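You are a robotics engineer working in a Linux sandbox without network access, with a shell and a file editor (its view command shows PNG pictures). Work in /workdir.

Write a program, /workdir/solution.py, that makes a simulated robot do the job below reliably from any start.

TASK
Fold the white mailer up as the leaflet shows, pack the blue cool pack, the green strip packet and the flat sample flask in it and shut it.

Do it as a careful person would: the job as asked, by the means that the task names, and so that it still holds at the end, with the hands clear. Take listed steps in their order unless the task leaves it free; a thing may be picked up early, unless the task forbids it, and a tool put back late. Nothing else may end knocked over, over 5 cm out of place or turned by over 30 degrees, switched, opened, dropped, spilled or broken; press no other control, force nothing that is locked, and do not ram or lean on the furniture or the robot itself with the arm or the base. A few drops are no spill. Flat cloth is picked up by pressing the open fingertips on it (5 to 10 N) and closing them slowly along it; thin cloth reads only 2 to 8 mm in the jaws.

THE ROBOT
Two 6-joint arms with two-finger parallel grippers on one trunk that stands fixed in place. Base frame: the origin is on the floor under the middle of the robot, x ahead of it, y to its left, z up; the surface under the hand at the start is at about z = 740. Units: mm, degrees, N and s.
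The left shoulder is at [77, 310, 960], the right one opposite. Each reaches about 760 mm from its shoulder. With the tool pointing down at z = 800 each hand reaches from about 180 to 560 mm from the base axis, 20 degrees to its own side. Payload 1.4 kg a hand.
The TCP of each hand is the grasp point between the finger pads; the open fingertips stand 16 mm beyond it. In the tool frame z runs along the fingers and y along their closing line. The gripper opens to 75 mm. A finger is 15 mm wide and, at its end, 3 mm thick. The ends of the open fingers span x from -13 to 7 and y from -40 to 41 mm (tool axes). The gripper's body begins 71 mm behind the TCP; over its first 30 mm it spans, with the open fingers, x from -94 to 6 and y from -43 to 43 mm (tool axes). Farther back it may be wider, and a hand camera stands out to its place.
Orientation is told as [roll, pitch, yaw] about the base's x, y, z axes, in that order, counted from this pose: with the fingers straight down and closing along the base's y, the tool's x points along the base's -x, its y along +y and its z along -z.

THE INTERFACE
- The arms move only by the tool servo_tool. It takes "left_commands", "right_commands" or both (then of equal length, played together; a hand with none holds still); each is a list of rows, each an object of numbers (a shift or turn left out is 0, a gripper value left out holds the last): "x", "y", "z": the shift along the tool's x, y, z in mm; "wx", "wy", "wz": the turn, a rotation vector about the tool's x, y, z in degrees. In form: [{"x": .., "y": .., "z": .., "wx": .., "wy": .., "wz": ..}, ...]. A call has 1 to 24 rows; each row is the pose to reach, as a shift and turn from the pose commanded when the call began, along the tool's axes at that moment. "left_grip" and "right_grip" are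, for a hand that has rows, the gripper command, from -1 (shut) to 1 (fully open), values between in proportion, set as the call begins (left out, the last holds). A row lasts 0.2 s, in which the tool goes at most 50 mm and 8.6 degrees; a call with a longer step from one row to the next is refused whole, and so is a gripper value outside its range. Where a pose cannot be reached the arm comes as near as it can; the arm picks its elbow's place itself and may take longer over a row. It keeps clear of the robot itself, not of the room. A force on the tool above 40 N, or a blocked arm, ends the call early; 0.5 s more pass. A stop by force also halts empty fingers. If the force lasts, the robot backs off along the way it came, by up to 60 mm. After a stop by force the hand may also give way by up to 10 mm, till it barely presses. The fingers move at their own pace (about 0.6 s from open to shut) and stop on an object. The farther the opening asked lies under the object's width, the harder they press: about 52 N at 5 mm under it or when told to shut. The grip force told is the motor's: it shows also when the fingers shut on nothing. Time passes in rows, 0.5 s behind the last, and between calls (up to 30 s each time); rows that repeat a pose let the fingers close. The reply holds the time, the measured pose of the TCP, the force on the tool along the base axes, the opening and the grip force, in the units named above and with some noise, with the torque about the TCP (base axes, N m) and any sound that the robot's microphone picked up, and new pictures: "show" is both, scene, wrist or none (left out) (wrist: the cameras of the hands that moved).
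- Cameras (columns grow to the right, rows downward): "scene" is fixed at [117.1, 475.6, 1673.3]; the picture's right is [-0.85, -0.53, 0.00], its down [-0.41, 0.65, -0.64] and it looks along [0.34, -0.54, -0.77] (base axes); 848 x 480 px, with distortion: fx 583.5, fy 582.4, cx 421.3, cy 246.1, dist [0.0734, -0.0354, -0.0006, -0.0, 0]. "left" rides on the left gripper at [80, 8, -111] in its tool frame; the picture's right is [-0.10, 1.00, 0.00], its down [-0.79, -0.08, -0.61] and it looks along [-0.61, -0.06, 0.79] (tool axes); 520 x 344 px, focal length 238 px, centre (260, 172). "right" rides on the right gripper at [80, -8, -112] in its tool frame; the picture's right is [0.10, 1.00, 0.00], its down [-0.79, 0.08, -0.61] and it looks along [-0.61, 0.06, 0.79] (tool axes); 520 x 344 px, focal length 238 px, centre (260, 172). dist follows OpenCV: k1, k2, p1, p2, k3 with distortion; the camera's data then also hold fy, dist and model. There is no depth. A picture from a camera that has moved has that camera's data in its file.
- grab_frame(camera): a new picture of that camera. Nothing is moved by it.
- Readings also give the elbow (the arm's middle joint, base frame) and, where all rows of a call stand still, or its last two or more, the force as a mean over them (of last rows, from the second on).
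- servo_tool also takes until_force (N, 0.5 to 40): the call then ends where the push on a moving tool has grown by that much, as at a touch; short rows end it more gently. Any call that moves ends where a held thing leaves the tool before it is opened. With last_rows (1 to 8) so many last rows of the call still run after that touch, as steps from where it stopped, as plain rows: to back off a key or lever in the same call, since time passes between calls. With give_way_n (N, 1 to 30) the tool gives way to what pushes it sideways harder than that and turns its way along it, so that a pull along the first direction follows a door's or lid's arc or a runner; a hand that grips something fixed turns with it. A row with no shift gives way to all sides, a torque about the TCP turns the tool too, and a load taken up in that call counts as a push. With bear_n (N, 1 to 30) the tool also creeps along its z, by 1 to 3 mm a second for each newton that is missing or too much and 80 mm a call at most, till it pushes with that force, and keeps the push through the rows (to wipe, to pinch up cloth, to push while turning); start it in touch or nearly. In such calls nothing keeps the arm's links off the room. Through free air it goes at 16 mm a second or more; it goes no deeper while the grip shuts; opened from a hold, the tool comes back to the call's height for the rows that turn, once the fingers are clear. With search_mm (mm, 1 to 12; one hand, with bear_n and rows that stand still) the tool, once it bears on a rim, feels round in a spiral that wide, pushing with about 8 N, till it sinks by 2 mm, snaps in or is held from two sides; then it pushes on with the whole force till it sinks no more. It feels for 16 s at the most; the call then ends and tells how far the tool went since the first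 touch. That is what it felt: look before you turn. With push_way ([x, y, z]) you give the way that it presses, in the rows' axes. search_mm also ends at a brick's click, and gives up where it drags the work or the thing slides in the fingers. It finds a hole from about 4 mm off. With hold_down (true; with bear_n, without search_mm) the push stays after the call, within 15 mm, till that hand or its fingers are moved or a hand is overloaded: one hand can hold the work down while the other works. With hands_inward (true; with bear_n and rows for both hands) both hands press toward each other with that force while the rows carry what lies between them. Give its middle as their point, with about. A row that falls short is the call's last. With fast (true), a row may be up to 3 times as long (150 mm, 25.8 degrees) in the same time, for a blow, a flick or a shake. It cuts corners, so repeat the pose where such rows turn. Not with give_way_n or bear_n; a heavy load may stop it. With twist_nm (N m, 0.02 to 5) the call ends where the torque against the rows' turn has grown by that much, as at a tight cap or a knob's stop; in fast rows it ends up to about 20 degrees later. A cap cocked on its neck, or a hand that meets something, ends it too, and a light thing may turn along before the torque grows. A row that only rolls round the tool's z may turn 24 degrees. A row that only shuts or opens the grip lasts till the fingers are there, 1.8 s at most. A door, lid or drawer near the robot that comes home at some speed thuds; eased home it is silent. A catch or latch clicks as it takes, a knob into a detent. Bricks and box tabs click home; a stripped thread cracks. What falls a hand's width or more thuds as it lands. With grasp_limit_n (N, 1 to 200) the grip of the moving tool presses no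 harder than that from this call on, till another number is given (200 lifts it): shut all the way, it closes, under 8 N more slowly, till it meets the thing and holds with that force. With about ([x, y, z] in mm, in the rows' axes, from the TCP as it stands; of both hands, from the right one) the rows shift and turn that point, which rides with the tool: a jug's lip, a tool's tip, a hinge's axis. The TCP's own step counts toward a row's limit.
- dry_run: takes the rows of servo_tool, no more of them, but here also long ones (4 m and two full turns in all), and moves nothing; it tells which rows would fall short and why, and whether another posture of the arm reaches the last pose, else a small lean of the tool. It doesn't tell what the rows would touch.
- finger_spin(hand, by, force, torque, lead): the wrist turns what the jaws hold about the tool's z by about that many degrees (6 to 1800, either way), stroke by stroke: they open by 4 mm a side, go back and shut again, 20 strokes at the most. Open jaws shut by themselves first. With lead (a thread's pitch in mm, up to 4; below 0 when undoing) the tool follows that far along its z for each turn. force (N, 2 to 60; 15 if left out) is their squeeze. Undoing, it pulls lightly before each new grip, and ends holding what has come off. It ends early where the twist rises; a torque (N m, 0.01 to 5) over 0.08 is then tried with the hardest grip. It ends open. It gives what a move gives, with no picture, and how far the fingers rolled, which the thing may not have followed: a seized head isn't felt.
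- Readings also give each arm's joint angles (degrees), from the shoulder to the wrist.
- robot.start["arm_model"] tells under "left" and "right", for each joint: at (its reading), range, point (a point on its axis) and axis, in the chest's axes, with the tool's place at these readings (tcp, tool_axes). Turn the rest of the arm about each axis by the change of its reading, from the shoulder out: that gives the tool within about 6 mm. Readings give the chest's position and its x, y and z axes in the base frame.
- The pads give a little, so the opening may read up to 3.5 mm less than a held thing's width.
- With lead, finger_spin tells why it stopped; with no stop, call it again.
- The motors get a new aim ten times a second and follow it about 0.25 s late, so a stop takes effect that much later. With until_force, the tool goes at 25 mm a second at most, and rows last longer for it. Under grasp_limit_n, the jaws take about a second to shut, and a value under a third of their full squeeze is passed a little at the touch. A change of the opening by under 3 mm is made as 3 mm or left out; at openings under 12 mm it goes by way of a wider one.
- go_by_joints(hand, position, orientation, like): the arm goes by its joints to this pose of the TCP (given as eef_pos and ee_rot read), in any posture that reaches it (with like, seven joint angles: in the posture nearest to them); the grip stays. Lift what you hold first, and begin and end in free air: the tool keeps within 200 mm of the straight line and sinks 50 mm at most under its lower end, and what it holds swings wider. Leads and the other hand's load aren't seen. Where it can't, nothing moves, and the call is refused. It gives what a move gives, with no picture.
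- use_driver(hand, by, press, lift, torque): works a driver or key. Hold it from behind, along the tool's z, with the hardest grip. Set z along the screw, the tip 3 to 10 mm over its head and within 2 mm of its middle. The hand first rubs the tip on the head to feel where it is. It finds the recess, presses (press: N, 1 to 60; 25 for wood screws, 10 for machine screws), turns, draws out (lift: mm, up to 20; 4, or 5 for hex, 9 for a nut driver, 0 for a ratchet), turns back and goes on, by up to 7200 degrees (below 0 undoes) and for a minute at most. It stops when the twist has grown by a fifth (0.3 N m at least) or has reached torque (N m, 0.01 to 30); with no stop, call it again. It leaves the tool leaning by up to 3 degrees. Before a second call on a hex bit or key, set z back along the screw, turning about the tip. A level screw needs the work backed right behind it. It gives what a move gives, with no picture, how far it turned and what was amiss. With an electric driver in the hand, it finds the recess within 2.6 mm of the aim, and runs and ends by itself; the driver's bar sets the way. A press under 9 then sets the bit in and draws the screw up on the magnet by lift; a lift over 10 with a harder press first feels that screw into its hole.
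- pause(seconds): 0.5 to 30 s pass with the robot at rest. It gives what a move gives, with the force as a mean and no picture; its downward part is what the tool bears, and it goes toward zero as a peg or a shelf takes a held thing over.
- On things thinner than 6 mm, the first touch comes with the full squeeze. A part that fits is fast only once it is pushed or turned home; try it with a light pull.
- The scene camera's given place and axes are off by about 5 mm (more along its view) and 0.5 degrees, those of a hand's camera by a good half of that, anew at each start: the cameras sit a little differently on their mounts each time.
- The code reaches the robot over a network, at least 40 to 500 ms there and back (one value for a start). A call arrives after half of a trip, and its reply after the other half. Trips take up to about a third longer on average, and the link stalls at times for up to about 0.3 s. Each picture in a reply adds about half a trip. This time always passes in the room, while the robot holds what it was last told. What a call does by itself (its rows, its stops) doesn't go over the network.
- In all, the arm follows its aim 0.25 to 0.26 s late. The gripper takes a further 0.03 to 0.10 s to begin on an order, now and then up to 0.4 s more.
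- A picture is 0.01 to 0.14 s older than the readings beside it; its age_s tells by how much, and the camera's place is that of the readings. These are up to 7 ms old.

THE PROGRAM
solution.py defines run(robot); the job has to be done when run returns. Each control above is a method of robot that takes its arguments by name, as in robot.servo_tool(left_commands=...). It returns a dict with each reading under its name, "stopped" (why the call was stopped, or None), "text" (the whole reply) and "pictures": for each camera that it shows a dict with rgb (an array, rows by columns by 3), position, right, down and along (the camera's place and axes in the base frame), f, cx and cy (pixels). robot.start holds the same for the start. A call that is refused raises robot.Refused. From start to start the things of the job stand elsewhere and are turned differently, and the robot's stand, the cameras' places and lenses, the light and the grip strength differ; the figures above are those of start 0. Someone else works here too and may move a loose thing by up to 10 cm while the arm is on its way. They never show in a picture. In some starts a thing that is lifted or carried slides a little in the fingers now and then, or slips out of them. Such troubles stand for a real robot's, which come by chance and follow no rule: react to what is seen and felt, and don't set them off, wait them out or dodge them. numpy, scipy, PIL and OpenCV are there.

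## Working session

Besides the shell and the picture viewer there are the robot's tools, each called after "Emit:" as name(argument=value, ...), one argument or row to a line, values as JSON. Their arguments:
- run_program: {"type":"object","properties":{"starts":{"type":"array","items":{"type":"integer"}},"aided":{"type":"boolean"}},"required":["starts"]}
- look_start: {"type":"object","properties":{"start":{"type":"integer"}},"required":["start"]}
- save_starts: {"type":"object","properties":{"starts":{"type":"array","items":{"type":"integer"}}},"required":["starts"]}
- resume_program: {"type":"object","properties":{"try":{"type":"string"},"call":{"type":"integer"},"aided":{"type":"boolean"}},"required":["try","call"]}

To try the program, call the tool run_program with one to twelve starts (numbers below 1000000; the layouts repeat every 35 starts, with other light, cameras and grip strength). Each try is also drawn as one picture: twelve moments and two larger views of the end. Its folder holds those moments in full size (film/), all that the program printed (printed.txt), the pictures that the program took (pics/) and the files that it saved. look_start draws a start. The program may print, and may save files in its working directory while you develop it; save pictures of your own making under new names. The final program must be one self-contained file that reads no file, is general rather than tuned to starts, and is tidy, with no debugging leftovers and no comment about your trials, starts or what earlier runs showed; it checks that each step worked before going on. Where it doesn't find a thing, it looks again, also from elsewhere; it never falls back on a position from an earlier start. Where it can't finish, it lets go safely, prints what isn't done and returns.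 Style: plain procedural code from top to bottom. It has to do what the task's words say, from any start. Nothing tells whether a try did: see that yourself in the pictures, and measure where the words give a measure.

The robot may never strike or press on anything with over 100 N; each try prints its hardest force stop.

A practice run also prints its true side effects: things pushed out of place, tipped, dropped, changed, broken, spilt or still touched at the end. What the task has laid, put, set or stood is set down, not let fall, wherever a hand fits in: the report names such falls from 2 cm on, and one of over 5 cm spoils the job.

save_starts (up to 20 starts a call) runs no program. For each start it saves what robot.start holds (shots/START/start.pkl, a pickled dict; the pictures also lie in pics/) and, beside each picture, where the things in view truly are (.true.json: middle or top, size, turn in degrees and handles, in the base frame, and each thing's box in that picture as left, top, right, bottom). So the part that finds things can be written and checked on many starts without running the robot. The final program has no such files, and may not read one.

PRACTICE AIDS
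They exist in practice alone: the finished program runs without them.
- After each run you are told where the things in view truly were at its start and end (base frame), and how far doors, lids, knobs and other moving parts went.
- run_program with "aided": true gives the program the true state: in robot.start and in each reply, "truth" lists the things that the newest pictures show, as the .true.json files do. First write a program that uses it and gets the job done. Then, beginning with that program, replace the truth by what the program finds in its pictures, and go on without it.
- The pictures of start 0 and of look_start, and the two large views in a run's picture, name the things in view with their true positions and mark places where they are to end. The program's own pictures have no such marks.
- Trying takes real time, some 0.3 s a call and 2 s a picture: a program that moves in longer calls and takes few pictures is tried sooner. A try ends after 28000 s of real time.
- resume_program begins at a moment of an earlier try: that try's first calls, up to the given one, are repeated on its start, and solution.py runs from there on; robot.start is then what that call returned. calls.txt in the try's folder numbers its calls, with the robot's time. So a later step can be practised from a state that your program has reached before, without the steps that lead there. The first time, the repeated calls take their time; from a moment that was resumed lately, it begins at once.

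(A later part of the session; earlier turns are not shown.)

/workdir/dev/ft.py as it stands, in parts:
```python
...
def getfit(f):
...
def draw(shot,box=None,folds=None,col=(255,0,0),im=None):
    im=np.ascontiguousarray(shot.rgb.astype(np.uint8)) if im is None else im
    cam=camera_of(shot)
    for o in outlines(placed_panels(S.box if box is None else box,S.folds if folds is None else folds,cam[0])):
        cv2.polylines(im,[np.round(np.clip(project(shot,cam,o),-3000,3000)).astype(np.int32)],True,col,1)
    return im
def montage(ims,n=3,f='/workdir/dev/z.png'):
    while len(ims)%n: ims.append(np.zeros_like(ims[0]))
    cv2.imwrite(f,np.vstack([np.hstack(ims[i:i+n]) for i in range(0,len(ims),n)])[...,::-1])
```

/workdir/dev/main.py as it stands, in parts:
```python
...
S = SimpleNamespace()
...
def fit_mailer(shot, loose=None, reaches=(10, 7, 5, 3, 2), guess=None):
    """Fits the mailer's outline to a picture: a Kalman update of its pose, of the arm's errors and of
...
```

```bash
cd /workdir/dev; sed -n 960,1469p main.py
```

```text
def set_for_packing():
    steady(LEFT, lid_grip, 385, -65, 0)
    let_go(LEFT)


def pack(name):
    """Lays a thing in the box, on top of those before it, with the hand tilted away from the lid."""
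    floor = CARD + sum(SIZE[other][2] for other in list(SIZE)[:list(SIZE).index(name)])
    move({-hand_for(name): [home(-hand_for(name))]})
    if in_box(name, hand_for(name), floor + SIZE[name][2]):
        return
    hand, lean = pick_up(name)
    tilt = 8 if hand == LEFT else 17
    R = rx(tilt) @ leaning(90 + 90 * hand, lean)
    w = box_way((0, 5, floor + 5 + SIZE[name][1] / 2 * sin(tilt)), R, step=20)
    above = backed(w, (82 - floor) / cos(lean))
    beside = [box_way((hand * 205, -45, 40), R), box_way((hand * 165, -45, 88), R)]
    set_down(hand, name, [raised(S.aim[hand], 32), *beside, above, w])
    move({hand: departure(hand, above, box_way((hand * 110, -50, 130), R))}, dwell=1)
    if not in_box(name, hand, floor + SIZE[name][2]):
        raise Failed(f"the {name} is not in the box")


# ---------------------------------------------------------------- moving and holding the mailer

def within_room(x, y, yaw):
    """The nearest pose at which the mailer rests on the table and keeps clear of what stands behind it."""
    points = np.concatenate([RIMS[name][:, :2] @ R[:, :2].T + p for name, (R, p) in panel_frames(S.folds).items()])
    points = points @ rz(yaw).T
    farthest = (np.interp(y + points[:, 1], MAP_Y, S.back) - points[:, 0]).min() - 12
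    return vec(min(max(x, S.edge + 75 + 15 * abs(cos(yaw))), farthest), y, yaw)


def poses_between(start, goal, n):
    return [start + t * vec(*(goal - start)[:2], wrap(goal[2] - start[2])) for t in np.linspace(0, 1, n + 1)]


def easy(hand, at):
    """An attitude in which the hand reaches a place with its fingers as upright as may be."""
    far = np.linalg.norm((at - shoulder(hand))[:2])
    heading = heading_from_shoulder(hand, at)
    return leaning(heading, np.interp(far, (400, 720), (0, 52)), np.interp(far, (330, 450), (50, 0)) * hand - heading / 2)


def press_paths(poses):
    """For each hand the path of the best place on the blank to drag it through these poses by.
    The fingertips slip, so the place has to be on the card also where the blank gets only part of the way."""
    flat = silhouette([(panel.outline + 300) / 4 for panel in PANELS.values()], (150, 150))
    inner = cv2.erode(cv2.dilate(flat, np.ones((3, 3))), np.ones((9, 9)))
    spots = np.argwhere(inner)[:, ::-1] * 4.0 - 300
    paths = np.array([spots @ rz(pose[2])[:2, :2].T + pose[:2] for pose in poses])
    short = poses[0] + .6 * vec(*(poses[-1] - poses[0])[:2], wrap(poses[-1][2] - poses[0][2]))
    slipped = (paths[-1] - short[:2]) @ rz(short[2])[:2, :2]
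    stays = sample(inner, (slipped[None] + 300) / 4)[0] > 0
    chosen = {}
    for hand in NAME:
        far = np.linalg.norm(paths - shoulder(hand)[:2], axis=2).max(0)
        aside = (-hand * (paths[..., 1] - np.array(poses)[:, 1:2])).min(0)
        fit = stays & (paths[..., 0].min(0) > max(S.edge + 20, 255)) & (far < 610)
        if not fit.any():
            return None
        merit = np.minimum(aside, 140 + aside / 10) - np.maximum(far - 480, 0) / 4
        chosen[hand] = paths[:, np.argmax(np.where(fit, merit, -1e6))]
    return chosen if (chosen[LEFT] - chosen[RIGHT])[:, 1].min() > 175 else None


def plan_stroke(goal):
    """The poses and fingertip paths of the next stroke. Large turns are made well inside the table's edge."""
    spin = wrap(goal[2] - S.box[2]) * 1.3
    for most in (52, 42, 32, 20, 0):
        x = goal[0] + abs(spin) / 6 if abs(spin) <= most else max(goal[0], S.edge + 145)
        end = vec(x, goal[1], S.box[2] + np.clip(spin, -most, most))
        count = int(max(abs(end[2] - S.box[2]) / 5, np.linalg.norm((end - S.box)[:2]) / 18)) + 2
        poses = [S.box] + [within_room(*pose) for pose in poses_between(S.box, end, count)[1:]]
        paths = press_paths(poses)
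        if paths:
            return poses, paths
    raise Failed("the mailer lies out of reach")


def slide_blank():
    """Drags and turns the blank to where its walls can be raised, in strokes of two pressed fingertips."""
    x = within_room(415, 0, -32)[0]
    goal = within_room(x, 0, np.interp(x, (365, 415), (-22, -40)))
    for _ in range(12):
        locate(LEFT, RIGHT)
        if abs(wrap(goal[2] - S.box[2])) < 4 and np.linalg.norm((goal - S.box)[:2]) < 13:
            return
        poses, paths = plan_stroke(goal)
        landings, strokes = {}, {}
        for hand, path in paths.items():
            path = np.c_[path, np.full(len(path), TABLE + CARD)]
            landings[hand] = landing(way(path[0], easy(hand, path[0]), (0, 0, -10)))
            strokes[hand] = [way(b, easy(hand, b), (b - a) * 5.6 / (np.linalg.norm(b - a) + .1) - (0, 0, 10), step=70)
                             for a, b in zip(path, path[1:])]
        move(landings, {hand: 0 for hand in NAME})
        S.box = poses[len(poses) * 3 // 4]
        move(strokes)
        move({hand: [raised(S.aim[hand], 0), raised(S.aim[hand], 50)] for hand in NAME})
    raise Failed("the mailer could not be slid into place")


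def pinch(hand, least=1, most=4.5, dwell=0):
    """Shuts the jaws and checks by their opening what thickness of card they hold."""
    move({}, {hand: 0}, dwell=dwell)
    if not least < width(hand) < most:
        raise Failed("the jaws missed the card")


def front_grip(hand, x=55):
    return box_way((hand * x, -58, 35), rx(4) @ leaning(90 + 90 * hand, 35), step=25)


def lid_grip(hand, angle=90):
    return box_way(on_panel("back", hand * 50, 200, {"back": angle}), rx(angle - 90) @ leaning(90 + 90 * hand, 45), step=35)


def flap_grip(hand, angle=0, lid=0):
    at = on_panel("flap", hand * 45, 250, {"back": 90, "lid": lid, "flap": angle})
    return box_way(at, rx(lid + angle) @ leaning(90 + 90 * hand, 30), step=35)


def let_go(hand):
    """Opens a hand that holds the mailer and takes it to its lookout."""
    if hand in S.holds:
        clear = {lid_grip: 105, flap_grip: 60}.get(S.holds.pop(hand), 70)
        move({hand: [raised(S.aim[hand], 0)]}, {hand: 55}, dwell=1)
        move({hand: departure(hand, backed(S.aim[hand], clear))}, dwell=1)


def carry(hand, grip, x, yaw, *angle):
    """Takes the held mailer over the table to a pose."""
    goal, ways = within_room(x, 0, yaw), []
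    for S.box in poses_between(S.box, goal, 1 + int(abs(wrap(goal[2] - S.box[2])) / 10)):
        ways.append(grip(hand, *angle))
    move({hand: ways[1:]})


def steady(hand, grip, x, yaw, press, *angle):
    """Has a hand pinch the mailer, set it at a pose and press it down; the other hand then looks where it is."""
    let_go(-hand)
    if S.holds.get(hand) is not grip:
        let_go(hand)
        locate(hand)
        w = grip(hand, np.clip(S.folds["back"] + S.folds["lid"] / 2, 75, 95)) if grip is lid_grip else grip(hand)
        move({hand: approach(hand, backed(w, 105 if grip is lid_grip else 70), w)}, {hand: 60})
        S.holds[hand] = grip
        pinch(hand)
    carry(hand, grip, x, yaw, *angle)
    S.folds.update({"front": 87} if grip is front_grip else {"back": (*angle, 90)[0], "lid": 0})
    if press:
        move({hand: [pushing(S.aim[hand], 0, 0, -press)]})
        locate(-hand)


def sweep(hand, name, way_at, angles, most):
    """Pushes a panel round its hinge in steps, each with the force that the last one took."""
    hinge = rz(S.box[2]) @ panel_frames(S.folds)[name][0] @ vec(*PANELS[name].axis, 0)
    for before, angle in zip(angles, angles[1:]):
        force = turn(hinge * (angle - before)) @ felt_force(hand)
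        move({hand: [way_at(angle)._replace(force=force * min(1, most / (np.linalg.norm(force) + .01)))]})


# ---------------------------------------------------------------- the front and back walls
# Card springs back by nearly half, so each crease is bent well past its angle.

def prise_front():
    """One fingertip stands behind the hinge, the other grips the wall's edge, and the hand tips over."""
    R, foot = leaning(90, 3, -90), (-30, -48, CARD)
    move({LEFT: landing(box_way(foot, R, (0, 0, -18), pad_of(R, 270, 75)))}, {LEFT: 75})
    move({}, {LEFT: 0}, grasp_limit_n=12)
    heel = pad_of(R, 270, width(LEFT))
    for angles in ((5, 10), (15,), (20,), (25,), (31,)):
        move({LEFT: [box_way(foot, rx(-angle) @ R, (0, 0, -18), heel, 12) for angle in angles]})
    move({LEFT: [raised(S.aim[LEFT], 0), raised(S.aim[LEFT], 60)]}, {LEFT: 75}, grasp_limit_n=200)
    S.folds["front"] += 7


def front_roll(angle, lift=0, press=0):
    at = on_panel("front", 25, -84, {"front": angle}) + (0, 0, lift)
    return box_way(at, leaning(90, 90 - angle, -90), (0, 0, -press), step=30)


def raise_front():
    """Prises the wall's edge off the table, slips a finger under it, pinches the wall and stands it up."""
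    for _ in range(4):
        locate(LEFT, RIGHT)
        if S.folds["front"] > 13:
            break
        move({RIGHT: [home(RIGHT)]})
        for _ in range(1 if S.folds["front"] > 4 else 2):
            prise_front()
    else:
        raise Failed("the front wall's edge does not come up")
    hold = box_way((20, 62, CARD), leaning(-40, 48, 90), (0, 0, -12))
    R, z = leaning(90, 55, -90), max(7, 63 * sin(S.folds["front"]) - 12)
    pad = pad_of(R, 90, 36)
    move({LEFT: landing(hold), RIGHT: landing(box_way((25, -132, z), R, point=pad))}, {LEFT: 0, RIGHT: 36})
    move({RIGHT: [box_way((25, -104, z), R, (0, 1, 0), pad, 12), box_way((25, -98, 22), R, (0, 1.5, 1.5), pad, 12)]})
    move({RIGHT: [box_way((25, -83, 10), R, (0, 2, 0), pad, 12)]})
    S.folds["front"] = 25
    move({RIGHT: [front_roll(35, press=5)]}, {RIGHT: 0})
    pinch(RIGHT)
    move({RIGHT: [front_roll(angle, press=5) for angle in (48, 61, 74, 88, 102)]})
    S.folds["front"] = 52
    move({RIGHT: [front_roll(75), front_roll(55)]})
    move({LEFT: [raised(hold, 0), raised(hold, 80), lookout(LEFT)], RIGHT: []}, {RIGHT: 40})
    move({RIGHT: [backed(S.aim[RIGHT], 55), home(RIGHT)]})


def front_overbend(angle, press=0):
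    return box_way(on_panel("front", 5, -84, {"front": angle}), rx(90 - angle) @ leaning(0, 20), (0, 0, -press), step=40)


def crease_front():
    """Bends the front wall far over and waits, till it stays upright."""
    move({RIGHT: [home(RIGHT)]})
    locate(LEFT)
    w = front_overbend(np.clip(S.folds["front"], 62, 90))
    move({LEFT: approach(LEFT, backed(w, 55), w)}, {LEFT: 50})
    pinch(LEFT)
    move({LEFT: [front_overbend(angle, np.interp(angle, (130, 155), (5, 11))) for angle in (75, 90, 105, 120, 134, 147)]})
    S.robot.pause(seconds=14)
    move({LEFT: [front_overbend(angle, 2) for angle in (134, 121, 108, 95)]})
    move({LEFT: [front_overbend(82)]}, {LEFT: 45}, dwell=1)
    move({LEFT: departure(LEFT, backed(S.aim[LEFT], 55))}, dwell=1)
    S.folds["front"] = 85
    locate(LEFT, RIGHT)
    if S.folds["front"] < 72:
        raise Failed("the front wall does not stay up")


def fork_way(angle):
    """The open jaws astride the lid's side, as it rises about the back wall's hinge."""
    heading, lean, x, y, above = (np.interp(angle, (0, 25, 50, 75), values) for values in (
        (-15, -25, -40, -45), (55, 68, 85, 90), (-60, -60, -55, -50), (244, 240, 220, 200), (20, -12, -4, -2)))
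    force = rx(angle) @ vec(0, 0, np.interp(angle, (0, 20), (0, 1.5)))
    return box_way(on_panel("back", x, y, {"back": angle}, above), rx(angle) @ leaning(heading, lean, 90), force,
                   (0, 37.5, 16), 35)


def raise_back():
    """Tips the blank by its front wall, which lifts the lid; forks the lid and swings it up."""
    locate(RIGHT, LEFT)
    under = shifted(fork_way(0), 0, 0, -6)
    beside = shifted(under, -72, 20, 10)
    move({LEFT: [raised(beside, 70, 70)], RIGHT: [raised(front_roll(87), 70, 70), front_roll(87)]}, {LEFT: 75, RIGHT: 45})
    pinch(RIGHT)
    move({RIGHT: [front_roll(63, 5), front_roll(40, 12)], LEFT: [beside]})
    move({LEFT: [under]})
    move({RIGHT: [front_roll(83)]})
    move({RIGHT: [S.aim[RIGHT], raised(S.aim[RIGHT], 60)]}, {RIGHT: 40})
    hold, R = box_way((-5, -7, CARD), leaning(90, 18, -90), (0, 0, -13)), leaning(90, 14, -90)
    move({RIGHT: [box_way((-5, -20, 85), R, step=70), box_way((-5, -10, 40), R), *landing(hold)[1:]]}, {RIGHT: 0})
    move({LEFT: [fork_way(angle) for angle in (15, 25, 38, 50)]})
    move({LEFT: [fork_way(62), fork_way(75), lid_grip(LEFT)]})
    pinch(LEFT)
    S.holds[LEFT], S.folds["back"] = lid_grip, 90
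    move({LEFT: [pushing(lid_grip(LEFT, 93), 0, 0, -5)]})
    move({RIGHT: [raised(hold, 0), box_way((5, -15, 60), leaning(90, 18, -90)),
                  box_way((70, -90, 150), leaning(90, 25, -90)), lookout(RIGHT)]})


def crease_back():
    steady(LEFT, lid_grip, 435, -55, 0)
    for angles in ((90, 100, 108, 116), (124, 132), (139, 145)):
        move({LEFT: [pushing(lid_grip(LEFT, angle), 0, 0, -np.interp(angle, (100, 145), (8, 6))) for angle in angles]})
    S.robot.pause(seconds=12)
    move({LEFT: [pushing(lid_grip(LEFT, angle), 0, 0, -2) for angle in (135, 120, 105, 90)]})
    pinch(LEFT)


# ---------------------------------------------------------------- the ears and the side walls

def back_ear_way(side, angle):
    at = on_panel(("back ear", side), side * 128, 70, {**S.folds, ("back ear", side): angle}, -5)
    R = leaning(90 + side * np.interp(angle, (0, 60), (75, 60)), 60, -side * 90)
    return box_way((at[0], at[1], 16), R, step=25)


def fold_back_ear(side):
    """One hand holds the wall by the lid; a finger of the other pushes the ear flat against it."""
    steady(-side, lid_grip, 395, -90 + 10 * side, 10, 83)
    w = back_ear_way(side, -50)
    move({side: approach(side, backed(w, 70), w)}, {side: 0})
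    sweep(side, ("back ear", side), lambda angle: back_ear_way(side, angle),
          (-50, -10, 25, 60, 95, 125, 150, 170, 180, 180), 6)
    S.robot.pause(seconds=2)
    ways = [back_ear_way(side, angle) for angle in (130, 95, 70)]
    move({side: departure(side, *ways, raised(backed(ways[-1], 70), 20))})
    S.folds["back ear", side] = 90


def front_ear_way(side, angle):
    x, R = side * np.interp(angle, (30, 90), (138, 127)), leaning(90 + 90 * side, 35)
    at = on_panel(("front ear", side), x, -80, {**S.folds, ("front ear", side): angle}, -5)
    return box_way(at, R, point=pad_of(R, -90, 60), step=25)


def fold_front_ear(side):
    """One hand holds the wall; the other pushes the ear round and squeezes it against the wall."""
    steady(-side, front_grip, 400, -90, 8)
    w = front_ear_way(side, -45)
    move({side: approach(side, raised(w, 70), w)}, {side: 60})
    sweep(side, ("front ear", side), lambda angle: front_ear_way(side, angle), (-45, -10, 25, 60, 95, 125), 5)
    move({side: [front_grip(side, 66)]}, {side: 0}, dwell=2)
    squeezed = width(side)
    move({side: [front_grip(side, 70)]}, {side: 40})
    move({side: departure(side, raised(S.aim[side], 70))})
    if squeezed < 3.5:
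        raise Failed("the ear was not between the jaws")
    S.folds["front ear", side] = 90


def side_way(side, out, y, z, lean, cone, opening=0, force=(0, 0), step=25):
    """The tip of the finger on the outside of a side strip; its place and force count outward and up."""
    R = ry(side * lean) @ leaning(90, cone)
    return box_way((side * out, y, z), R, (side * force[0], 0, force[1]), pad_of(R, 90 + 90 * side, -opening), step)


def press_side(side, force):
    w = box_way((side * 94, -8, 66), rx(8) @ leaning(90 + 90 * side, 5), (0, 0, -force))
    move({side: [box_way((side * 96, -60, 105), leaning(90 + 90 * side, 5)), *landing(w, 30)]}, {side: 30}, dwell=2)
    move({side: [raised(w, 0), raised(w, 30), box_way((side * 130, -50, 130), leaning(90 + 90 * side, 20))]})


def roll_side(side):
    """Raises a side strip, bends it over the ears, squeezes it against itself and pushes its two tabs home."""
    steady(-side, lid_grip, 400, -88, 10)
    held, S.heard = S.aim[-side], ""
    upright = pushing(lid_grip(-side, 92), 0, -1.5, -10)
    lifted = raised(held, 36, 15)._replace(R=turn(rz(S.box[2]) @ vec(0, -side * 6, 0)) @ held.R)
    beside = [side_way(side, 255, 15, 60, 55, 5), side_way(side, 250, 15, 6, 55, 5)]
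    move({-side: [raised(held, 0), lifted], side: approach(side, *beside)}, {side: 0})
    move({side: [side_way(side, 203, 15, 6, 55, 5, step=15)]})
    move({-side: [raised(held, 0, 15), held, upright]})
    sweep(side, ("outer", side), lambda a: side_way(
        side, 98 + 100 * cos(a) + 4 * sin(a), 15 - a / 5, 100 * sin(a), 55 - a / 12, 5 + a / 5), (3, 20, 45, 70, 93), 6)
    move({side: [side_way(side, 95, -4, 103, 45, 25, 66)._replace(force=felt_force(side))]}, {side: 66}, dwell=1)
    sweep(side, ("outer", side), lambda a: side_way(
        side, 93 - 42 * sin(a), -4, 66 + 42 * cos(a), np.interp(a, (45, 115), (45, 22)), np.interp(a, (5, 90), (25, 33)), 66),
        (5, 25, 45, 65, 90, 112), 7)
    for out, z, lean, opening in ((62, 38, 10, 45), (74, 26, 0, 32)):
        move({side: [side_way(side, out, 0, z, lean, 35, opening, (1, -3))]}, {side: opening})
    move({side: [side_way(side, 80, 0, 16, -7, 35, 28)]}, {side: 26})
    move({side: [side_way(side, 89, 0, 16, -7, 35, 15)]}, {side: 13}, dwell=3)
    move({side: [side_way(side, 89, 0, 16, -7, 35, 15, (0, -5))]}, {side: 0}, grasp_limit_n=7, dwell=1)
    move({side: [side_way(side, 90, 0, 6, -7, 35, 17, (0, -12), 10)]}, dwell=1)
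    move({side: [side_way(side, 82, 0, 16, 0, 35, 28)]}, {side: 30}, grasp_limit_n=200)
    move({side: [side_way(side, 82, y, z, 0, 35, 28, step=45) for y, z in ((0, 95), (-65, 105))]})
    press_side(side, 18)
    move({side: [lookout(side)]})
    if S.heard.count("click") < 2:
        raise Failed("the side wall's tabs did not click home")
    S.folds.update({(name, side): 90 for name in ("outer", "top", "inner")}, front=90)


# ---------------------------------------------------------------- the lid

def wing_way(side, angle):
    x, R = side * np.interp(angle, (30, 90), (131, 122)), leaning(90 + 90 * side, 42)
    at = on_panel(("wing", side), x, 178, {"back": 90, ("wing", side): angle}, -5)
    return box_way(at, R, point=pad_of(R, 90, 60), step=25)


def fold_wing(side):
    """One hand holds the lid; the other pushes the wing round and squeezes it against the lid."""
    steady(-side, lid_grip if side == RIGHT else flap_grip, 380, -90, 10)
    w = wing_way(side, -30)
    move({side: approach(side, shifted(w, side * 55, -30, 50), shifted(w, side * 50, 0, 10), w)}, {side: 60})
    sweep(side, ("wing", side), lambda angle: wing_way(side, angle), (-30, -5, 25, 60, 95, 125), 5)
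    squeeze = box_way((side * 56, 54, 128), leaning(90 + 90 * side, 42), step=25)
    move({side: [squeeze]}, {side: 0}, dwell=8)
    squeezed = width(side)
    move({}, {side: 60})
    move({side: departure(side, backed(squeeze, 95))})
    if squeezed < 3.5:
        raise Failed("the wing was not between the jaws")
    S.folds["wing", side] = 93


def crease_flap():
    steady(RIGHT, flap_grip, 420, -120, 0)
    for angles in ((0, 15, 30, 45), (60, 75), (88, 98)):
        move({RIGHT: [pushing(flap_grip(RIGHT, angle, -angle / 8), 0, 0, -6) for angle in angles]})
    S.robot.pause(seconds=4)
    move({RIGHT: [pushing(flap_grip(RIGHT, angle), 0, 0, -2) for angle in (80, 65, 50)]})
    pinch(RIGHT)
    carry(RIGHT, flap_grip, 400, -90, 48)
    S.folds["flap"] = 45
    let_go(RIGHT)


LID_STATES = ({"lid": 15, "flap": 60}, {"lid": 45, "flap": 60}, {"lid": 85, "flap": 95})


def tuck_way(lid, flap, tilt):
    """The front finger of the open jaws on the back of the flap."""
    R = rx(tilt) @ leaning(180, 32)
    at = on_panel("flap", 10, 264.5, {"back": 90, "lid": lid, "flap": flap}, -2)
    return box_way(at, R, point=pad_of(R, 90, 50), step=25)


def corner_way(lid):
    """The open jaws astride the corner of lid and flap."""
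    R = rx(np.interp(lid, (15, 40, 60), (8, 29, 37))) @ leaning(180, 32)
    at = on_panel("lid", 10, np.interp(lid, (15, 40, 60), (191, 187, 179)), {"back": 90, "lid": lid}, -1.3)
    return box_way(at, R, point=pad_of(R, -90, 50), step=20)


def shutting_way(y, z, tilt, opening):
    """The rear finger of the open jaws on top of the lid."""
    R = rx(tilt) @ leaning(180, 32)
    return box_way((10, y, z), R, point=pad_of(R, -90, opening), step=15)


def bear(hand, w, least, most, grips=None):
    """Goes to a waypoint with the push that the hand has now, kept mostly downward."""
    force = rz(-S.box[2]) @ felt_force(hand)
    down = np.clip(-force[2], least, most)
    move({hand: [pushing(w, 0, np.clip(force[1], -down / 2, down / 2), -down)]}, grips)


def tuck_flap():
    """While the left hand holds the box down, the right folds the flap under and steers it behind the front wall."""
    locate(LEFT, RIGHT, other_folds=LID_STATES)
    lid, flap = S.folds["lid"], S.folds["flap"]
    tilt = min(lid + 5, 37)
    start, hold = tuck_way(lid, flap - 18, tilt), box_way((-93, -38, 65.6), leaning(0, 62), (0, 0, -14), (7, 0, 16))
    move({RIGHT: [box_way((130, 20, 235), leaning(180, 42), step=70), backed(start, 25), start], LEFT: landing(hold, 40)},
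         {LEFT: 0, RIGHT: 50})
    for more, angle in ((2, 50), (5, 66), (9, 82), (12, 96), (13, 108), (14, 118)):
        if angle > flap - 5:
            bear(RIGHT, tuck_way(lid + more * (1 - lid / 90), angle, tilt), 0, 6)
    for angle in (18, 25, 32, 39, 46, 52, 58, 64, 70):
        if angle > lid * .85 + 15:
            bear(RIGHT, corner_way(angle), 1 + angle / 14, 12)
    for y, z, tilt in ((-2, 82, 29), (-1, 79, 20), (-1, 77, 11), (-1, 76, 3)):
        bear(RIGHT, shutting_way(y, z, tilt, 50), 7, 13)
    bear(RIGHT, shutting_way(-1, 75, 1, 75), 8, 13, {RIGHT: 75})
    for y, z, tilt in ((-2, 68, -3), (-3, 61, -8), (-3, 61, -8)):
        bear(RIGHT, shutting_way(y, z, tilt, 75), 9, 14)
    S.folds.update(lid=82, flap=100)
    move({RIGHT: departure(RIGHT, raised(S.aim[RIGHT], 6, 15), raised(S.aim[RIGHT], 60))})
    move({LEFT: departure(LEFT, raised(hold, 0), raised(hold, 50))}, dwell=1)
    locate(LEFT, RIGHT, other_folds=LID_STATES)
    if S.folds["lid"] < 65:
        raise Failed("the flap did not go in")


def press_lid():
    w = box_way((5, -38, 65.6), leaning(170, 15), (0, 0, -10))
    move({LEFT: [home(LEFT)]})
    move({RIGHT: [raised(w, 60, 70), raised(w, 20, 20), raised(w, 0, 12), w]}, {RIGHT: 0}, dwell=5)
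    move({RIGHT: departure(RIGHT, raised(w, 0), raised(w, 60))}, dwell=3)
    S.folds.update(lid=88, flap=92)
    locate(RIGHT, LEFT, other_folds=LID_STATES)
    if S.folds["lid"] < 84:
        raise Failed("the lid does not stay shut")


# ---------------------------------------------------------------- the job

STEPS = (("find the mailer", survey), ("find the things to pack", find_items),
         *((f"lay the {name} aside", clear_away, name) for name in SIZE),
         ("slide the blank into place", slide_blank),
         ("raise the front wall", raise_front), ("crease the front wall", crease_front),
         ("raise the back wall", raise_back), ("crease the back wall", crease_back),
         ("fold the right back ear", fold_back_ear, RIGHT), ("fold the left front ear", fold_front_ear, LEFT),
         ("fold the right front ear", fold_front_ear, RIGHT), ("fold the left back ear", fold_back_ear, LEFT),
         ("roll the left side wall", roll_side, LEFT), ("roll the right side wall", roll_side, RIGHT),
         ("turn the box for packing", set_for_packing), *((f"pack the {name}", pack, name) for name in SIZE),
         ("fold the right wing", fold_wing, RIGHT), ("fold the left wing", fold_wing, LEFT),
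         ("crease the flap", crease_flap), ("tuck the flap in", tuck_flap), ("press the lid shut", press_lid))


def withdraw():
    """Opens both hands and takes them out of whatever they are in. A stop leaves in doubt what the arms were
    last told, so that is taken afresh from where they come to rest."""
    S.holds.clear()
    for hand in NAME:
        w = S.aim[hand]
        low = point_now(hand)[2] < TABLE + 215
        for ways, grips in (([raised(w, 0)] * 2, {hand: max(width(hand) + 10, 35)}),
                            ([backed(w, 90 * low)], {}), (departure(hand, backed(w, 90 * low))[1:], {})):
            try:
                move({hand: ways}, grips, dwell=1, grasp_limit_n=200)
            except Failed as trouble:
                print(f"While withdrawing the {NAME[hand]} hand: {trouble}")
        S.command[hand] = chain(hand, read_joints(hand) + FRICTION * S.drift[hand])[:2]


def attempt(what, step, *arguments):
    for _ in range(3):
        try:
            step(*arguments)
            return True
        except (Failed, S.robot.Refused) as trouble:
            print(f"Could not {what}: {trouble}")
            withdraw()
    return False


def run(robot):
    begin(robot)
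    for k, step in enumerate(STEPS):
        if not attempt(*step):
            print("Not done:", "; ".join(what for what, *_ in STEPS[k:]))
            return
    print("The mailer is folded, packed and shut.")
```

```bash
cd /workdir/dev; cat harness.py; cat ft.py; cat lg.py; cat sm.py; cat build.py; nproc
```

```text
# ================================================================ dev harness
import os, pickle, glob, time, re, traceback
np.set_printoptions(precision=1, suppress=True, linewidth=200)
ORDER = ['front wall', 'back wall', 'lid', 'tuck flap'] + [s + ' ' + n for s in ('left', 'right') for n in ('front ear', 'back ear', 'outer wall', 'wall top', 'inner wall', 'lid wing')]
SHORT = ['F', 'B', 'Lid', 'Tk'] + [s + n for s in 'lr' for n in ('fe', 'be', 'O', 'T', 'I', 'W')]
KEYS = ['front', 'back', 'lid', 'flap'] + [(n, s) for s in (-1, 1) for n in ('front ear', 'back ear', 'outer', 'top', 'inner', 'wing')]
D = SimpleNamespace(n=0, T={}, t=0, f=None, t0=time.time(), verbose=True, strict=True, fits=[], score=0, seen={})
START = int((re.findall(r'start(\d+)', os.getcwd()) or [0])[-1])


def log(*a):
    print(f'[{D.n} {D.t:.0f}s]', *a, file=D.f, flush=True)


def tbox():
    m = D.T['white mailer']
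    return vec(*m['centre'][:2], m['yaw'])


def tfolds():
    return {k: D.T['white mailer ' + n]['now'] for k, n in zip(KEYS, ORDER) if 'white mailer ' + n in D.T}


def tline():
    if 'white mailer' not in D.T:
        return ''
    m = D.T['white mailer']
    return f"box {m['centre'][0]:.0f} {m['centre'][1]:.0f} {m['yaw']:.0f}" + (f" tilt{m['tilt']}" if m['tilt'] else '') + ' ' + ' '.join(
        f"{k}={D.T['white mailer ' + n]['now']:.0f}" for k, n in zip(SHORT, ORDER) if 'white mailer ' + n in D.T and abs(D.T['white mailer ' + n]['now']) > 1.5)


def tip_line(h):
    M = rz(-S.box[2])
    return f"{'LR'[h > 0]} aim{to_box(S.aim[h].at + S.aim[h].R @ (TIP - S.aim[h].point)).round().astype(int)} tip{to_box(point_now(h)).round().astype(int)} f{(M @ felt_force(h)).round().astype(int)} w{width(h):.0f}"


def items_moved():
    out = []
    for n in TNAME.values():
        if n in D.T:
            now = vec(*D.T[n]['centre'], D.T[n]['yaw'], D.T[n]['tilt'])
            if np.abs(now - D.seen.setdefault(n, now)).max() > 2:
                out.append(f"{n.split()[-1]}@{now.astype(int)}")
                D.seen[n] = now
    return out


class Proxy:
    def __init__(s, robot):
        s.robot, s.start, s.Refused = robot, robot.start, robot.Refused
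        s.note(robot.start)

    def note(s, r):
        for t in r.get('truth') or []:
            D.T[t['name']] = t
        D.t = r.get('t', D.t)

    def __getattr__(s, name):
        def call(**kw):
            r = getattr(s.robot, name)(**kw)
            D.n += 1
            s.note(r)
            if name == 'servo_tool':
                S.reply = r
                snd = [l[:200] for l in r['text'].split('\n') if re.search('sound|heard|click|thud|short', l)]
                if D.verbose or r['stopped'] or snd:
                    log(*[tip_line(h) for h in NAME if NAME[h] + '_commands' in kw], '|', tline(), *snd, *items_moved(), *(['STOP ' + r['stopped'][:80]] if r['stopped'] else []))
            return r
        return call


def keep():
    os.makedirs('st', exist_ok=True)
    d = {k: v for k, v in S.__dict__.items() if k != 'robot'}
    d['reply'] = {k: v for k, v in S.reply.items() if k != 'pictures'}
    d['aim'] = {h: tuple(w) for h, w in S.aim.items()}
    d['holds'] = {h: g.__name__ for h, g in S.holds.items()}
    pickle.dump((d, D.T), open(f'st/{D.n}.pkl', 'wb'))


def setup(robot, res=None):
    D.f = open('log.txt', 'w')
    if res:
        d, D.T = pickle.load(open(glob.glob(f'/workdir/runs/{res[0]}')[0] + f'/st/{res[1]}.pkl', 'rb'))
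        S.__dict__.update(d)
        S.aim = {h: Way(*w) for h, w in S.aim.items()}
        S.holds = {h: globals()[g] for h, g in S.holds.items()}
        D.n = res[1]
        S.robot = Proxy(robot)
    else:
        begin(Proxy(robot))


def scene(tag=''):
    if not DRY: S.robot.grab_frame(camera='scene')


_fit = fit_mailer


def fit_mailer(shot, loose=None, *a, **kw):
    before = S.box.copy()
    p0 = shot_chain(shot)[0]
    st = pickle.dumps(dict(n=D.n, shot=tuple(shot._replace(rgb=shot.rgb.astype(np.uint8), contrast=None, table=None)), loose=loose, kw=kw, tone=S.tone, box=S.box, folds=S.folds, offset=S.offset, play=S.play, mount=S.mount, doubt=S.doubt,
        tbox=tbox() if 'white mailer' in D.T else None, tfolds=tfolds()))
    os.makedirs('fits', exist_ok=True); open(f'fits/{D.n:03d}_{len(D.fits):03d}.pkl', 'wb').write(st); D.fits.append(0)
    n = _fit(shot, loose, *a, **kw)
    e = S.box - tbox() if 'white mailer' in D.T else S.box
    log('FIT', 'LR'[shot.hand > 0], f'{D.score:.2f}', n, 'dbox', (S.box - before).round().astype(int), 'err', vec(e[0], e[1], wrap(e[2])).round().astype(int), 'dtcp', (shot_chain(shot)[0] - p0).round().astype(int),
        *[f'{k}={S.folds[k]:.0f}/{tfolds().get(k)}' for k in loose or {}])
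    return n


_match = match_mailer


def match_mailer(shots, loose, starts):
    r = _match(shots, loose, starts)
    D.score = r[1]
    if len(starts) > 5 or r[1] < .7: log('MATCH', len(starts), r[0], f'{r[1]:.2f}')
    return r


_search = search


def search(*a):
    r = _search(*a)
    D.score = r[0]
    return r


_spot = spot
TNAME = {'cool pack': 'blue cool pack', 'strip packet': 'green strip packet', 'flask': 'flat sample flask'}


def spot(name, *a):
    D.score = 0
    ok = _spot(name, *a)
    t = D.T.get(TNAME[name])
    log('SPOT', name, ok, f'{D.score:.2f}', S.items.get(name), 'true', t and (t['centre'], wrap(2 * (t['yaw'] + 90 * (t['size'][1] > t['size'][0]))) / 2))
    return ok


_withdraw = withdraw


def withdraw():
    log('FAILED', traceback.format_exc().strip().split('\n')[-1][:200], tline())
    scene()
    _withdraw()


DRY = False
RESUME, FIRST, LAST, SCENES = None, 0, 99, True


def run(robot):
    setup(robot, RESUME)
    for k, step in enumerate(STEPS):
        if FIRST <= k <= LAST:
            ok = attempt(*step)
            if SCENES and k > 4: scene()
            keep()
            log('STEP', k, step[0], 'ok' if ok else 'GAVE UP', f'real {time.time() - D.t0:.0f}s', tline(), *([f'edge {S.edge:.0f} back', S.back[90:211:15]] if k == 0 and ok else []))
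            if not ok:
                return
# offline tests of locate on saved fits
import sys,glob,pickle,cv2,os; sys.path.insert(0,'/workdir/dev')
import numpy as np, main as M
from main import *
np.set_printoptions(precision=1,suppress=True,linewidth=200)
def getfit(f):
    d=pickle.load(open(f,'rb'))
    for k in ('tone','box','folds','offset','play','mount','doubt'): setattr(S,k,d[k])
    sh=list(d['shot']); rgb=sh[6].astype(np.float32); hand=sh[0]
    r,g,b=rgb.transpose(2,0,1)
    contrast=np.linalg.norm(np.cross(rgb,S.tone[hand]),axis=2).astype(np.float32)
    table=(contrast<.13*np.linalg.norm(rgb,axis=2))&(r>35)&(g/S.tone[hand][1]>.8*b/S.tone[hand][2])
    sh[6:9]=rgb,contrast,table
    return d,Shot(*sh[:9])
def draw(shot,box=None,folds=None,col=(255,0,0),im=None):
    im=np.ascontiguousarray(shot.rgb.astype(np.uint8)) if im is None else im
    cam=camera_of(shot)
    for o in outlines(placed_panels(S.box if box is None else box,S.folds if folds is None else folds,cam[0])):
        cv2.polylines(im,[np.round(np.clip(project(shot,cam,o),-3000,3000)).astype(np.int32)],True,col,1)
    return im
def montage(ims,n=3,f='/workdir/dev/z.png'):
    while len(ims)%n: ims.append(np.zeros_like(ims[0]))
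    cv2.imwrite(f,np.vstack([np.hstack(ims[i:i+n]) for i in range(0,len(ims),n)])[...,::-1])
# prints a run's log, showing only the folds that changed
import sys,re,glob
f=glob.glob(f'/workdir/runs/{sys.argv[1]}*/log.txt')[0]; lo=int(sys.argv[2]) if len(sys.argv)>2 else 0; hi=int(sys.argv[3]) if len(sys.argv)>3 else 1e9
last={}
for l in open(f):
    l=re.sub(r'\[ +','[',re.sub(r' +',' ',l.rstrip())); m=re.match(r'\[(\d+) ',l)
    if '| box' in l:
        a,b=l.split('| box'); now=dict(re.findall(r'(\w+)=(-?\d+)',b)); rest=re.sub(r' \w+=-?\d+','',b)
        ch=[f'{k}={now.get(k,0)}' for k in {**now,**last} if abs(int(now.get(k,0))-int(last.get(k,0)))>1]
        for c in ch: last[c.split('=')[0]]=c.split('=')[1]
        l=a+'|'+rest+' '+' '.join(ch)
    if not m or lo<=int(m.group(1))<=hi: print(l[:260])
# summary of a run: failures and last step per start
import sys,glob,re
for d in sorted(glob.glob(f'/workdir/runs/{sys.argv[1]}_*')):
    L=open(d+'/log.txt').read().split('\n'); print('==',d.split('/')[-1])
    steps=[l for l in L if ' STEP ' in l]; k=-1
    for l in L:
        m=re.search(r'STEP (\d+)',l)
        if m: k=int(m.group(1))
        if 'FAILED' in l or 'MATCH' in l: print(f'  s{k+1}',re.sub(r'<run_path>.Failed: | \(the readings.*?(?= box|$)| box.*','',l)[:120])
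    if steps: print('  last',re.sub(r' [lr](fe|be|O)=\d+','',steps[-1])[:170])
import sys
src=open('/workdir/dev/main.py').read()
if len(sys.argv)>1:
    src+=open('/workdir/dev/harness.py').read()+'\n\n'+(open(sys.argv[1]).read() if sys.argv[1].endswith('.py') else sys.argv[1])+'\n'
compile(src,'s','exec'); open('/workdir/solution.py','w').write(src)
2
```

```bash
cd /workdir/dev; python sm.py 058; for s in 62 38 61; do echo == $s; grep -n "STEP 6" ../runs/058_start$s/log.txt | cut -c1-60; awk '/STEP 6/{f=1} f' ../runs/058_start$s/log.txt | grep -E "FIT|MATCH|FAILED" | cut -c1-170 | head -14; done
```

```text
== 058_start35
  s17 [316 467s] MATCH 16 [390.7   0.  -63.7  -1. ] 0.86
  s17 [325 486s] MATCH 16 [390.5   2.2 -65.3   0.4] 0.84
  s18 [329 489s] MATCH 16 [392.4   2.9 -63.3   0.3] 0.84
  s18 [338 508s] MATCH 16 [393.5   2.6 -62.9   0. ] 0.83
  s20 [356 535s] MATCH 16 [389.2   2.5 -66.    0.6] 0.82
  s21 [379 567s] MATCH 16 [386.    1.  -87.9   1.5] 0.87
  s23 [402 600s] MATCH 61 [477.9   1.8 -89.7  79.3  92. ] 0.83
  s23 [419 641s] MATCH 61 [494.6  34.1 -79.2  86.7  91.6] 0.85
  s24 [426 666s] MATCH 61 [563.5  45.  -87.5  85.5  91.2] 0.85
  last [427 666s] STEP 24 press the lid shut ok real 1997s box 572 51 -86 F=90 B=91 Lid=46 Tk=-11 lT=95 lI=85 lW=95 rT=85 rI=94 rW=94
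== 058_start38
  s7 [129 182s] FAILED the front wall does not stay up
  s7 [148 219s] FAILED the front wall does not stay up
  s7 [167 255s] FAILED the front wall does not stay up
  last [175 263s] STEP 7 crease the front wall GAVE UP real 653s box 375 -9 -22 F=87 lfe=-10 rfe=-10
== 058_start42
  s14 [276 514s] FAILED the side wall's tabs did not click home
  s14 [310 569s] FAILED stopped in row 4 (left hand): the force on the tool passed its limit at 47 N
  s14 [324 590s] MATCH 16 [408.9   0.5 -88.3  88.8  91.1   1.2] 0.79
  s14 [348 637s] FAILED the side wall's tabs did not click home
  last [356 648s] STEP 14 roll the left side wall GAVE UP real 1934s box 408 -7 -92 F=87 B=82 lT=9 lI=92
== 058_start54
  s14 [270 395s] FAILED the side wall's tabs did not click home
  s17 [351 501s] MATCH 16 [426.3   2.6 -64.9  -0.8] 0.80
  s17 [360 518s] MATCH 16 [427.8  -1.  -65.8   1.3] 0.80
  s18 [364 522s] MATCH 16 [427.8  -3.2 -65.3   1.2] 0.78
  s18 [373 540s] MATCH 16 [428.9  -3.4 -64.6   1.2] 0.81
  s20 [391 566s] MATCH 16 [426.5  -2.1 -66.1   0.8] 0.78
  s20 [396 573s] MATCH 16 [424.6   4.2 -90.3   0.8] 0.86
  s21 [409 594s] MATCH 16 [426.3   6.5 -91.    4.2] 0.84
  s21 [414 600s] MATCH 16 [415.6   2.5 -88.3  -2.1] 0.83
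  s23 [437 634s] MATCH 61 [438.5  -1.6 -90.3   7.9  41.3] 0.83
  last [474 692s] STEP 24 press the lid shut ok real 2158s box 415 -22 -103 F=89 B=91 Lid=91 Tk=88 lT=85 lI=94 lW=95 rT=85 rI=94 rW=95
== 058_start61
  s7 [145 237s] FAILED the front wall does not stay up
  s7 [164 278s] FAILED the front wall does not stay up
  s7 [183 319s] FAILED the front wall does not stay up
  last [191 329s] STEP 7 crease the front wall GAVE UP real 815s box 418 -5 -41 F=87 lfe=-9 rfe=-9
== 058_start62
  s7 [150 227s] FAILED the front wall does not stay up
  s7 [169 265s] FAILED the front wall does not stay up
  s7 [188 302s] FAILED the front wall does not stay up
  last [196 310s] STEP 7 crease the front wall GAVE UP real 751s box 422 -4 -42 F=87 lfe=-9 rfe=-9
== 62
139:[137 197s] STEP 6 raise the front wall ok real 439s box 
[140 199s] FIT L 0.96 154 dbox [-2 -2  0] err [-4 12  4] dtcp [0 0 0] front=52/49.9
[150 227s] FIT L 0.95 140 dbox [ 2  2 -1] err [-5 13  3] dtcp [0 0 0] front=88/86.6
[150 227s] FIT R 0.95 237 dbox [0 0 0] err [-5 12  3] dtcp [0 0 0] front=67/86.6
[150 227s] FAILED <run_path>.Failed: the front wall does not stay up box 414 -8 -42 F=87 lfe=-8 rfe=-8
[159 238s] FIT L 0.95 140 dbox [1 1 0] err [-5 14  3] dtcp [0 0 0] front=88/86.6
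[169 265s] FIT L 0.96 139 dbox [2 0 0] err [-5 12  3] dtcp [0 0 0] front=88/86.9
[169 265s] FIT R 0.96 265 dbox [0 0 0] err [-5 12  3] dtcp [0 0 0] front=66/86.9
[169 265s] FAILED <run_path>.Failed: the front wall does not stay up box 416 -6 -42 F=87 lfe=-9 rfe=-9
[178 275s] FIT L 0.95 138 dbox [1 1 0] err [-4 13  3] dtcp [0 0 0] front=88/86.9
[188 302s] FIT L 0.96 135 dbox [5 3 0] err [-5 13  3] dtcp [0 0 0] front=88/87.2
[188 302s] FIT R 0.96 245 dbox [ 0 -1  0] err [-5 13  3] dtcp [0 0 0] front=66/87.2
[188 302s] FAILED <run_path>.Failed: the front wall does not stay up box 422 -4 -42 F=87 lfe=-9 rfe=-9
== 38
118:[116 152s] STEP 6 raise the front wall ok real 347s box 
[119 155s] FIT L 0.97 135 dbox [-2 -4  0] err [-4 -4 -1] dtcp [0 0 0] front=52/49.2
[129 182s] FIT L 0.95 131 dbox [ 0 -6  0] err [-5 -5 -1] dtcp [0 0 0] front=88/87.1
[129 182s] FIT R 0.95 269 dbox [2 1 0] err [-4 -5 -1] dtcp [0 0 0] front=60/87.1
[129 182s] FAILED <run_path>.Failed: the front wall does not stay up box 375 0 -21 F=87 lfe=-10 rfe=-10
[138 192s] FIT L 0.94 130 dbox [-1 -1  0] err [-5 -6 -1] dtcp [0 0 0] front=88/87.1
[148 219s] FIT L 0.95 125 dbox [ 0 -7 -1] err [-5 -5 -1] dtcp [0 0 0] front=88/87.2
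[148 219s] FIT R 0.95 190 dbox [1 0 0] err [-4 -5 -1] dtcp [0 0 0] front=67/87.2
[148 219s] FAILED <run_path>.Failed: the front wall does not stay up box 375 -7 -22 F=87 lfe=-10 rfe=-10
[157 228s] FIT L 0.95 129 dbox [-1  0  0] err [-5 -5 -1] dtcp [0 0 0] front=88/87.2
[167 255s] FIT L 0.96 136 dbox [ 0 -2  0] err [-5 -5 -1] dtcp [0 0 0] front=88/87.4
[167 255s] FIT R 0.96 262 dbox [1 0 0] err [-4 -5 -1] dtcp [0 0 0] front=61/87.4
[167 255s] FAILED <run_path>.Failed: the front wall does not stay up box 375 -9 -22 F=87 lfe=-10 rfe=-10
== 61
134:[132 205s] STEP 6 raise the front wall ok real 482s box 
[135 208s] FIT L 0.97 156 dbox [-3 -2  0] err [-3  0  0] dtcp [0 0 0] front=52/49.8
[145 237s] FIT L 0.97 140 dbox [ 4 -2  0] err [-2  0  0] dtcp [0 0 0] front=88/86.9
[145 237s] FIT R 0.97 234 dbox [1 0 0] err [-2  0  0] dtcp [0 0 0] front=68/86.9
[145 237s] FAILED <run_path>.Failed: the front wall does not stay up box 414 -4 -41 F=87 lfe=-9 rfe=-9
[154 249s] FIT L 0.95 136 dbox [-1  0  0] err [-3  0  0] dtcp [0 0 0] front=88/86.9
[164 278s] FIT L 0.96 140 dbox [3 1 0] err [-4  0  0] dtcp [0 0 0] front=88/86.9
[164 278s] FIT R 0.96 301 dbox [-1 -1  0] err [-5 -2  0] dtcp [0 0 0] front=62/86.9
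[164 278s] FAILED <run_path>.Failed: the front wall does not stay up box 418 -3 -41 F=87 lfe=-9 rfe=-9
[173 290s] FIT L 0.95 135 dbox [1 1 0] err [-4 -1  0] dtcp [0 0 0] front=88/86.9
[183 319s] FIT L 0.96 140 dbox [ 0 -1  0] err [-3  0  0] dtcp [0 0 0] front=88/87.1
[183 319s] FIT R 0.96 238 dbox [1 0 0] err [-3  0  0] dtcp [0 0 0] front=69/87.1
[183 319s] FAILED <run_path>.Failed: the front wall does not stay up box 418 -5 -41 F=87 lfe=-9 rfe=-9
```

```bash
cd /workdir/dev; cat > t2.py <<'E'
from ft import *
ims=[]
for pat in sys.argv[1:]:
    for f in sorted(glob.glob(f'/workdir/runs/{pat}*.pkl')):
        d,shot=getfit(f)
        im=draw(shot); S.folds=dict(S.folds)
        n=fit_mailer(shot,d['loose'],**d['kw'])
        print(f[-30:],n,{k:round(S.folds[k]) for k in d['loose'] or {}},S.box,d['tbox'])
        ims.append(draw(shot,col=(0,255,0),im=im))
montage(ims,2)
E
python t2.py 058_start62/fits/150 058_start38/fits/129
```

```text
s/058_start62/fits/150_028.pkl 140 {'front': 87} [409.    4.8 -39.2] [414.  -8. -42.]
s/058_start62/fits/150_029.pkl 241 {'front': 66} [409.    4.2 -39. ] [414.  -8. -42.]
s/058_start38/fits/129_026.pkl 130 {'front': 88} [369.7  -5.4 -22.5] [375.   0. -21.]
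s/058_start38/fits/129_027.pkl 269 {'front': 60} [371.1  -4.6 -22.2] [375.   0. -21.]
```

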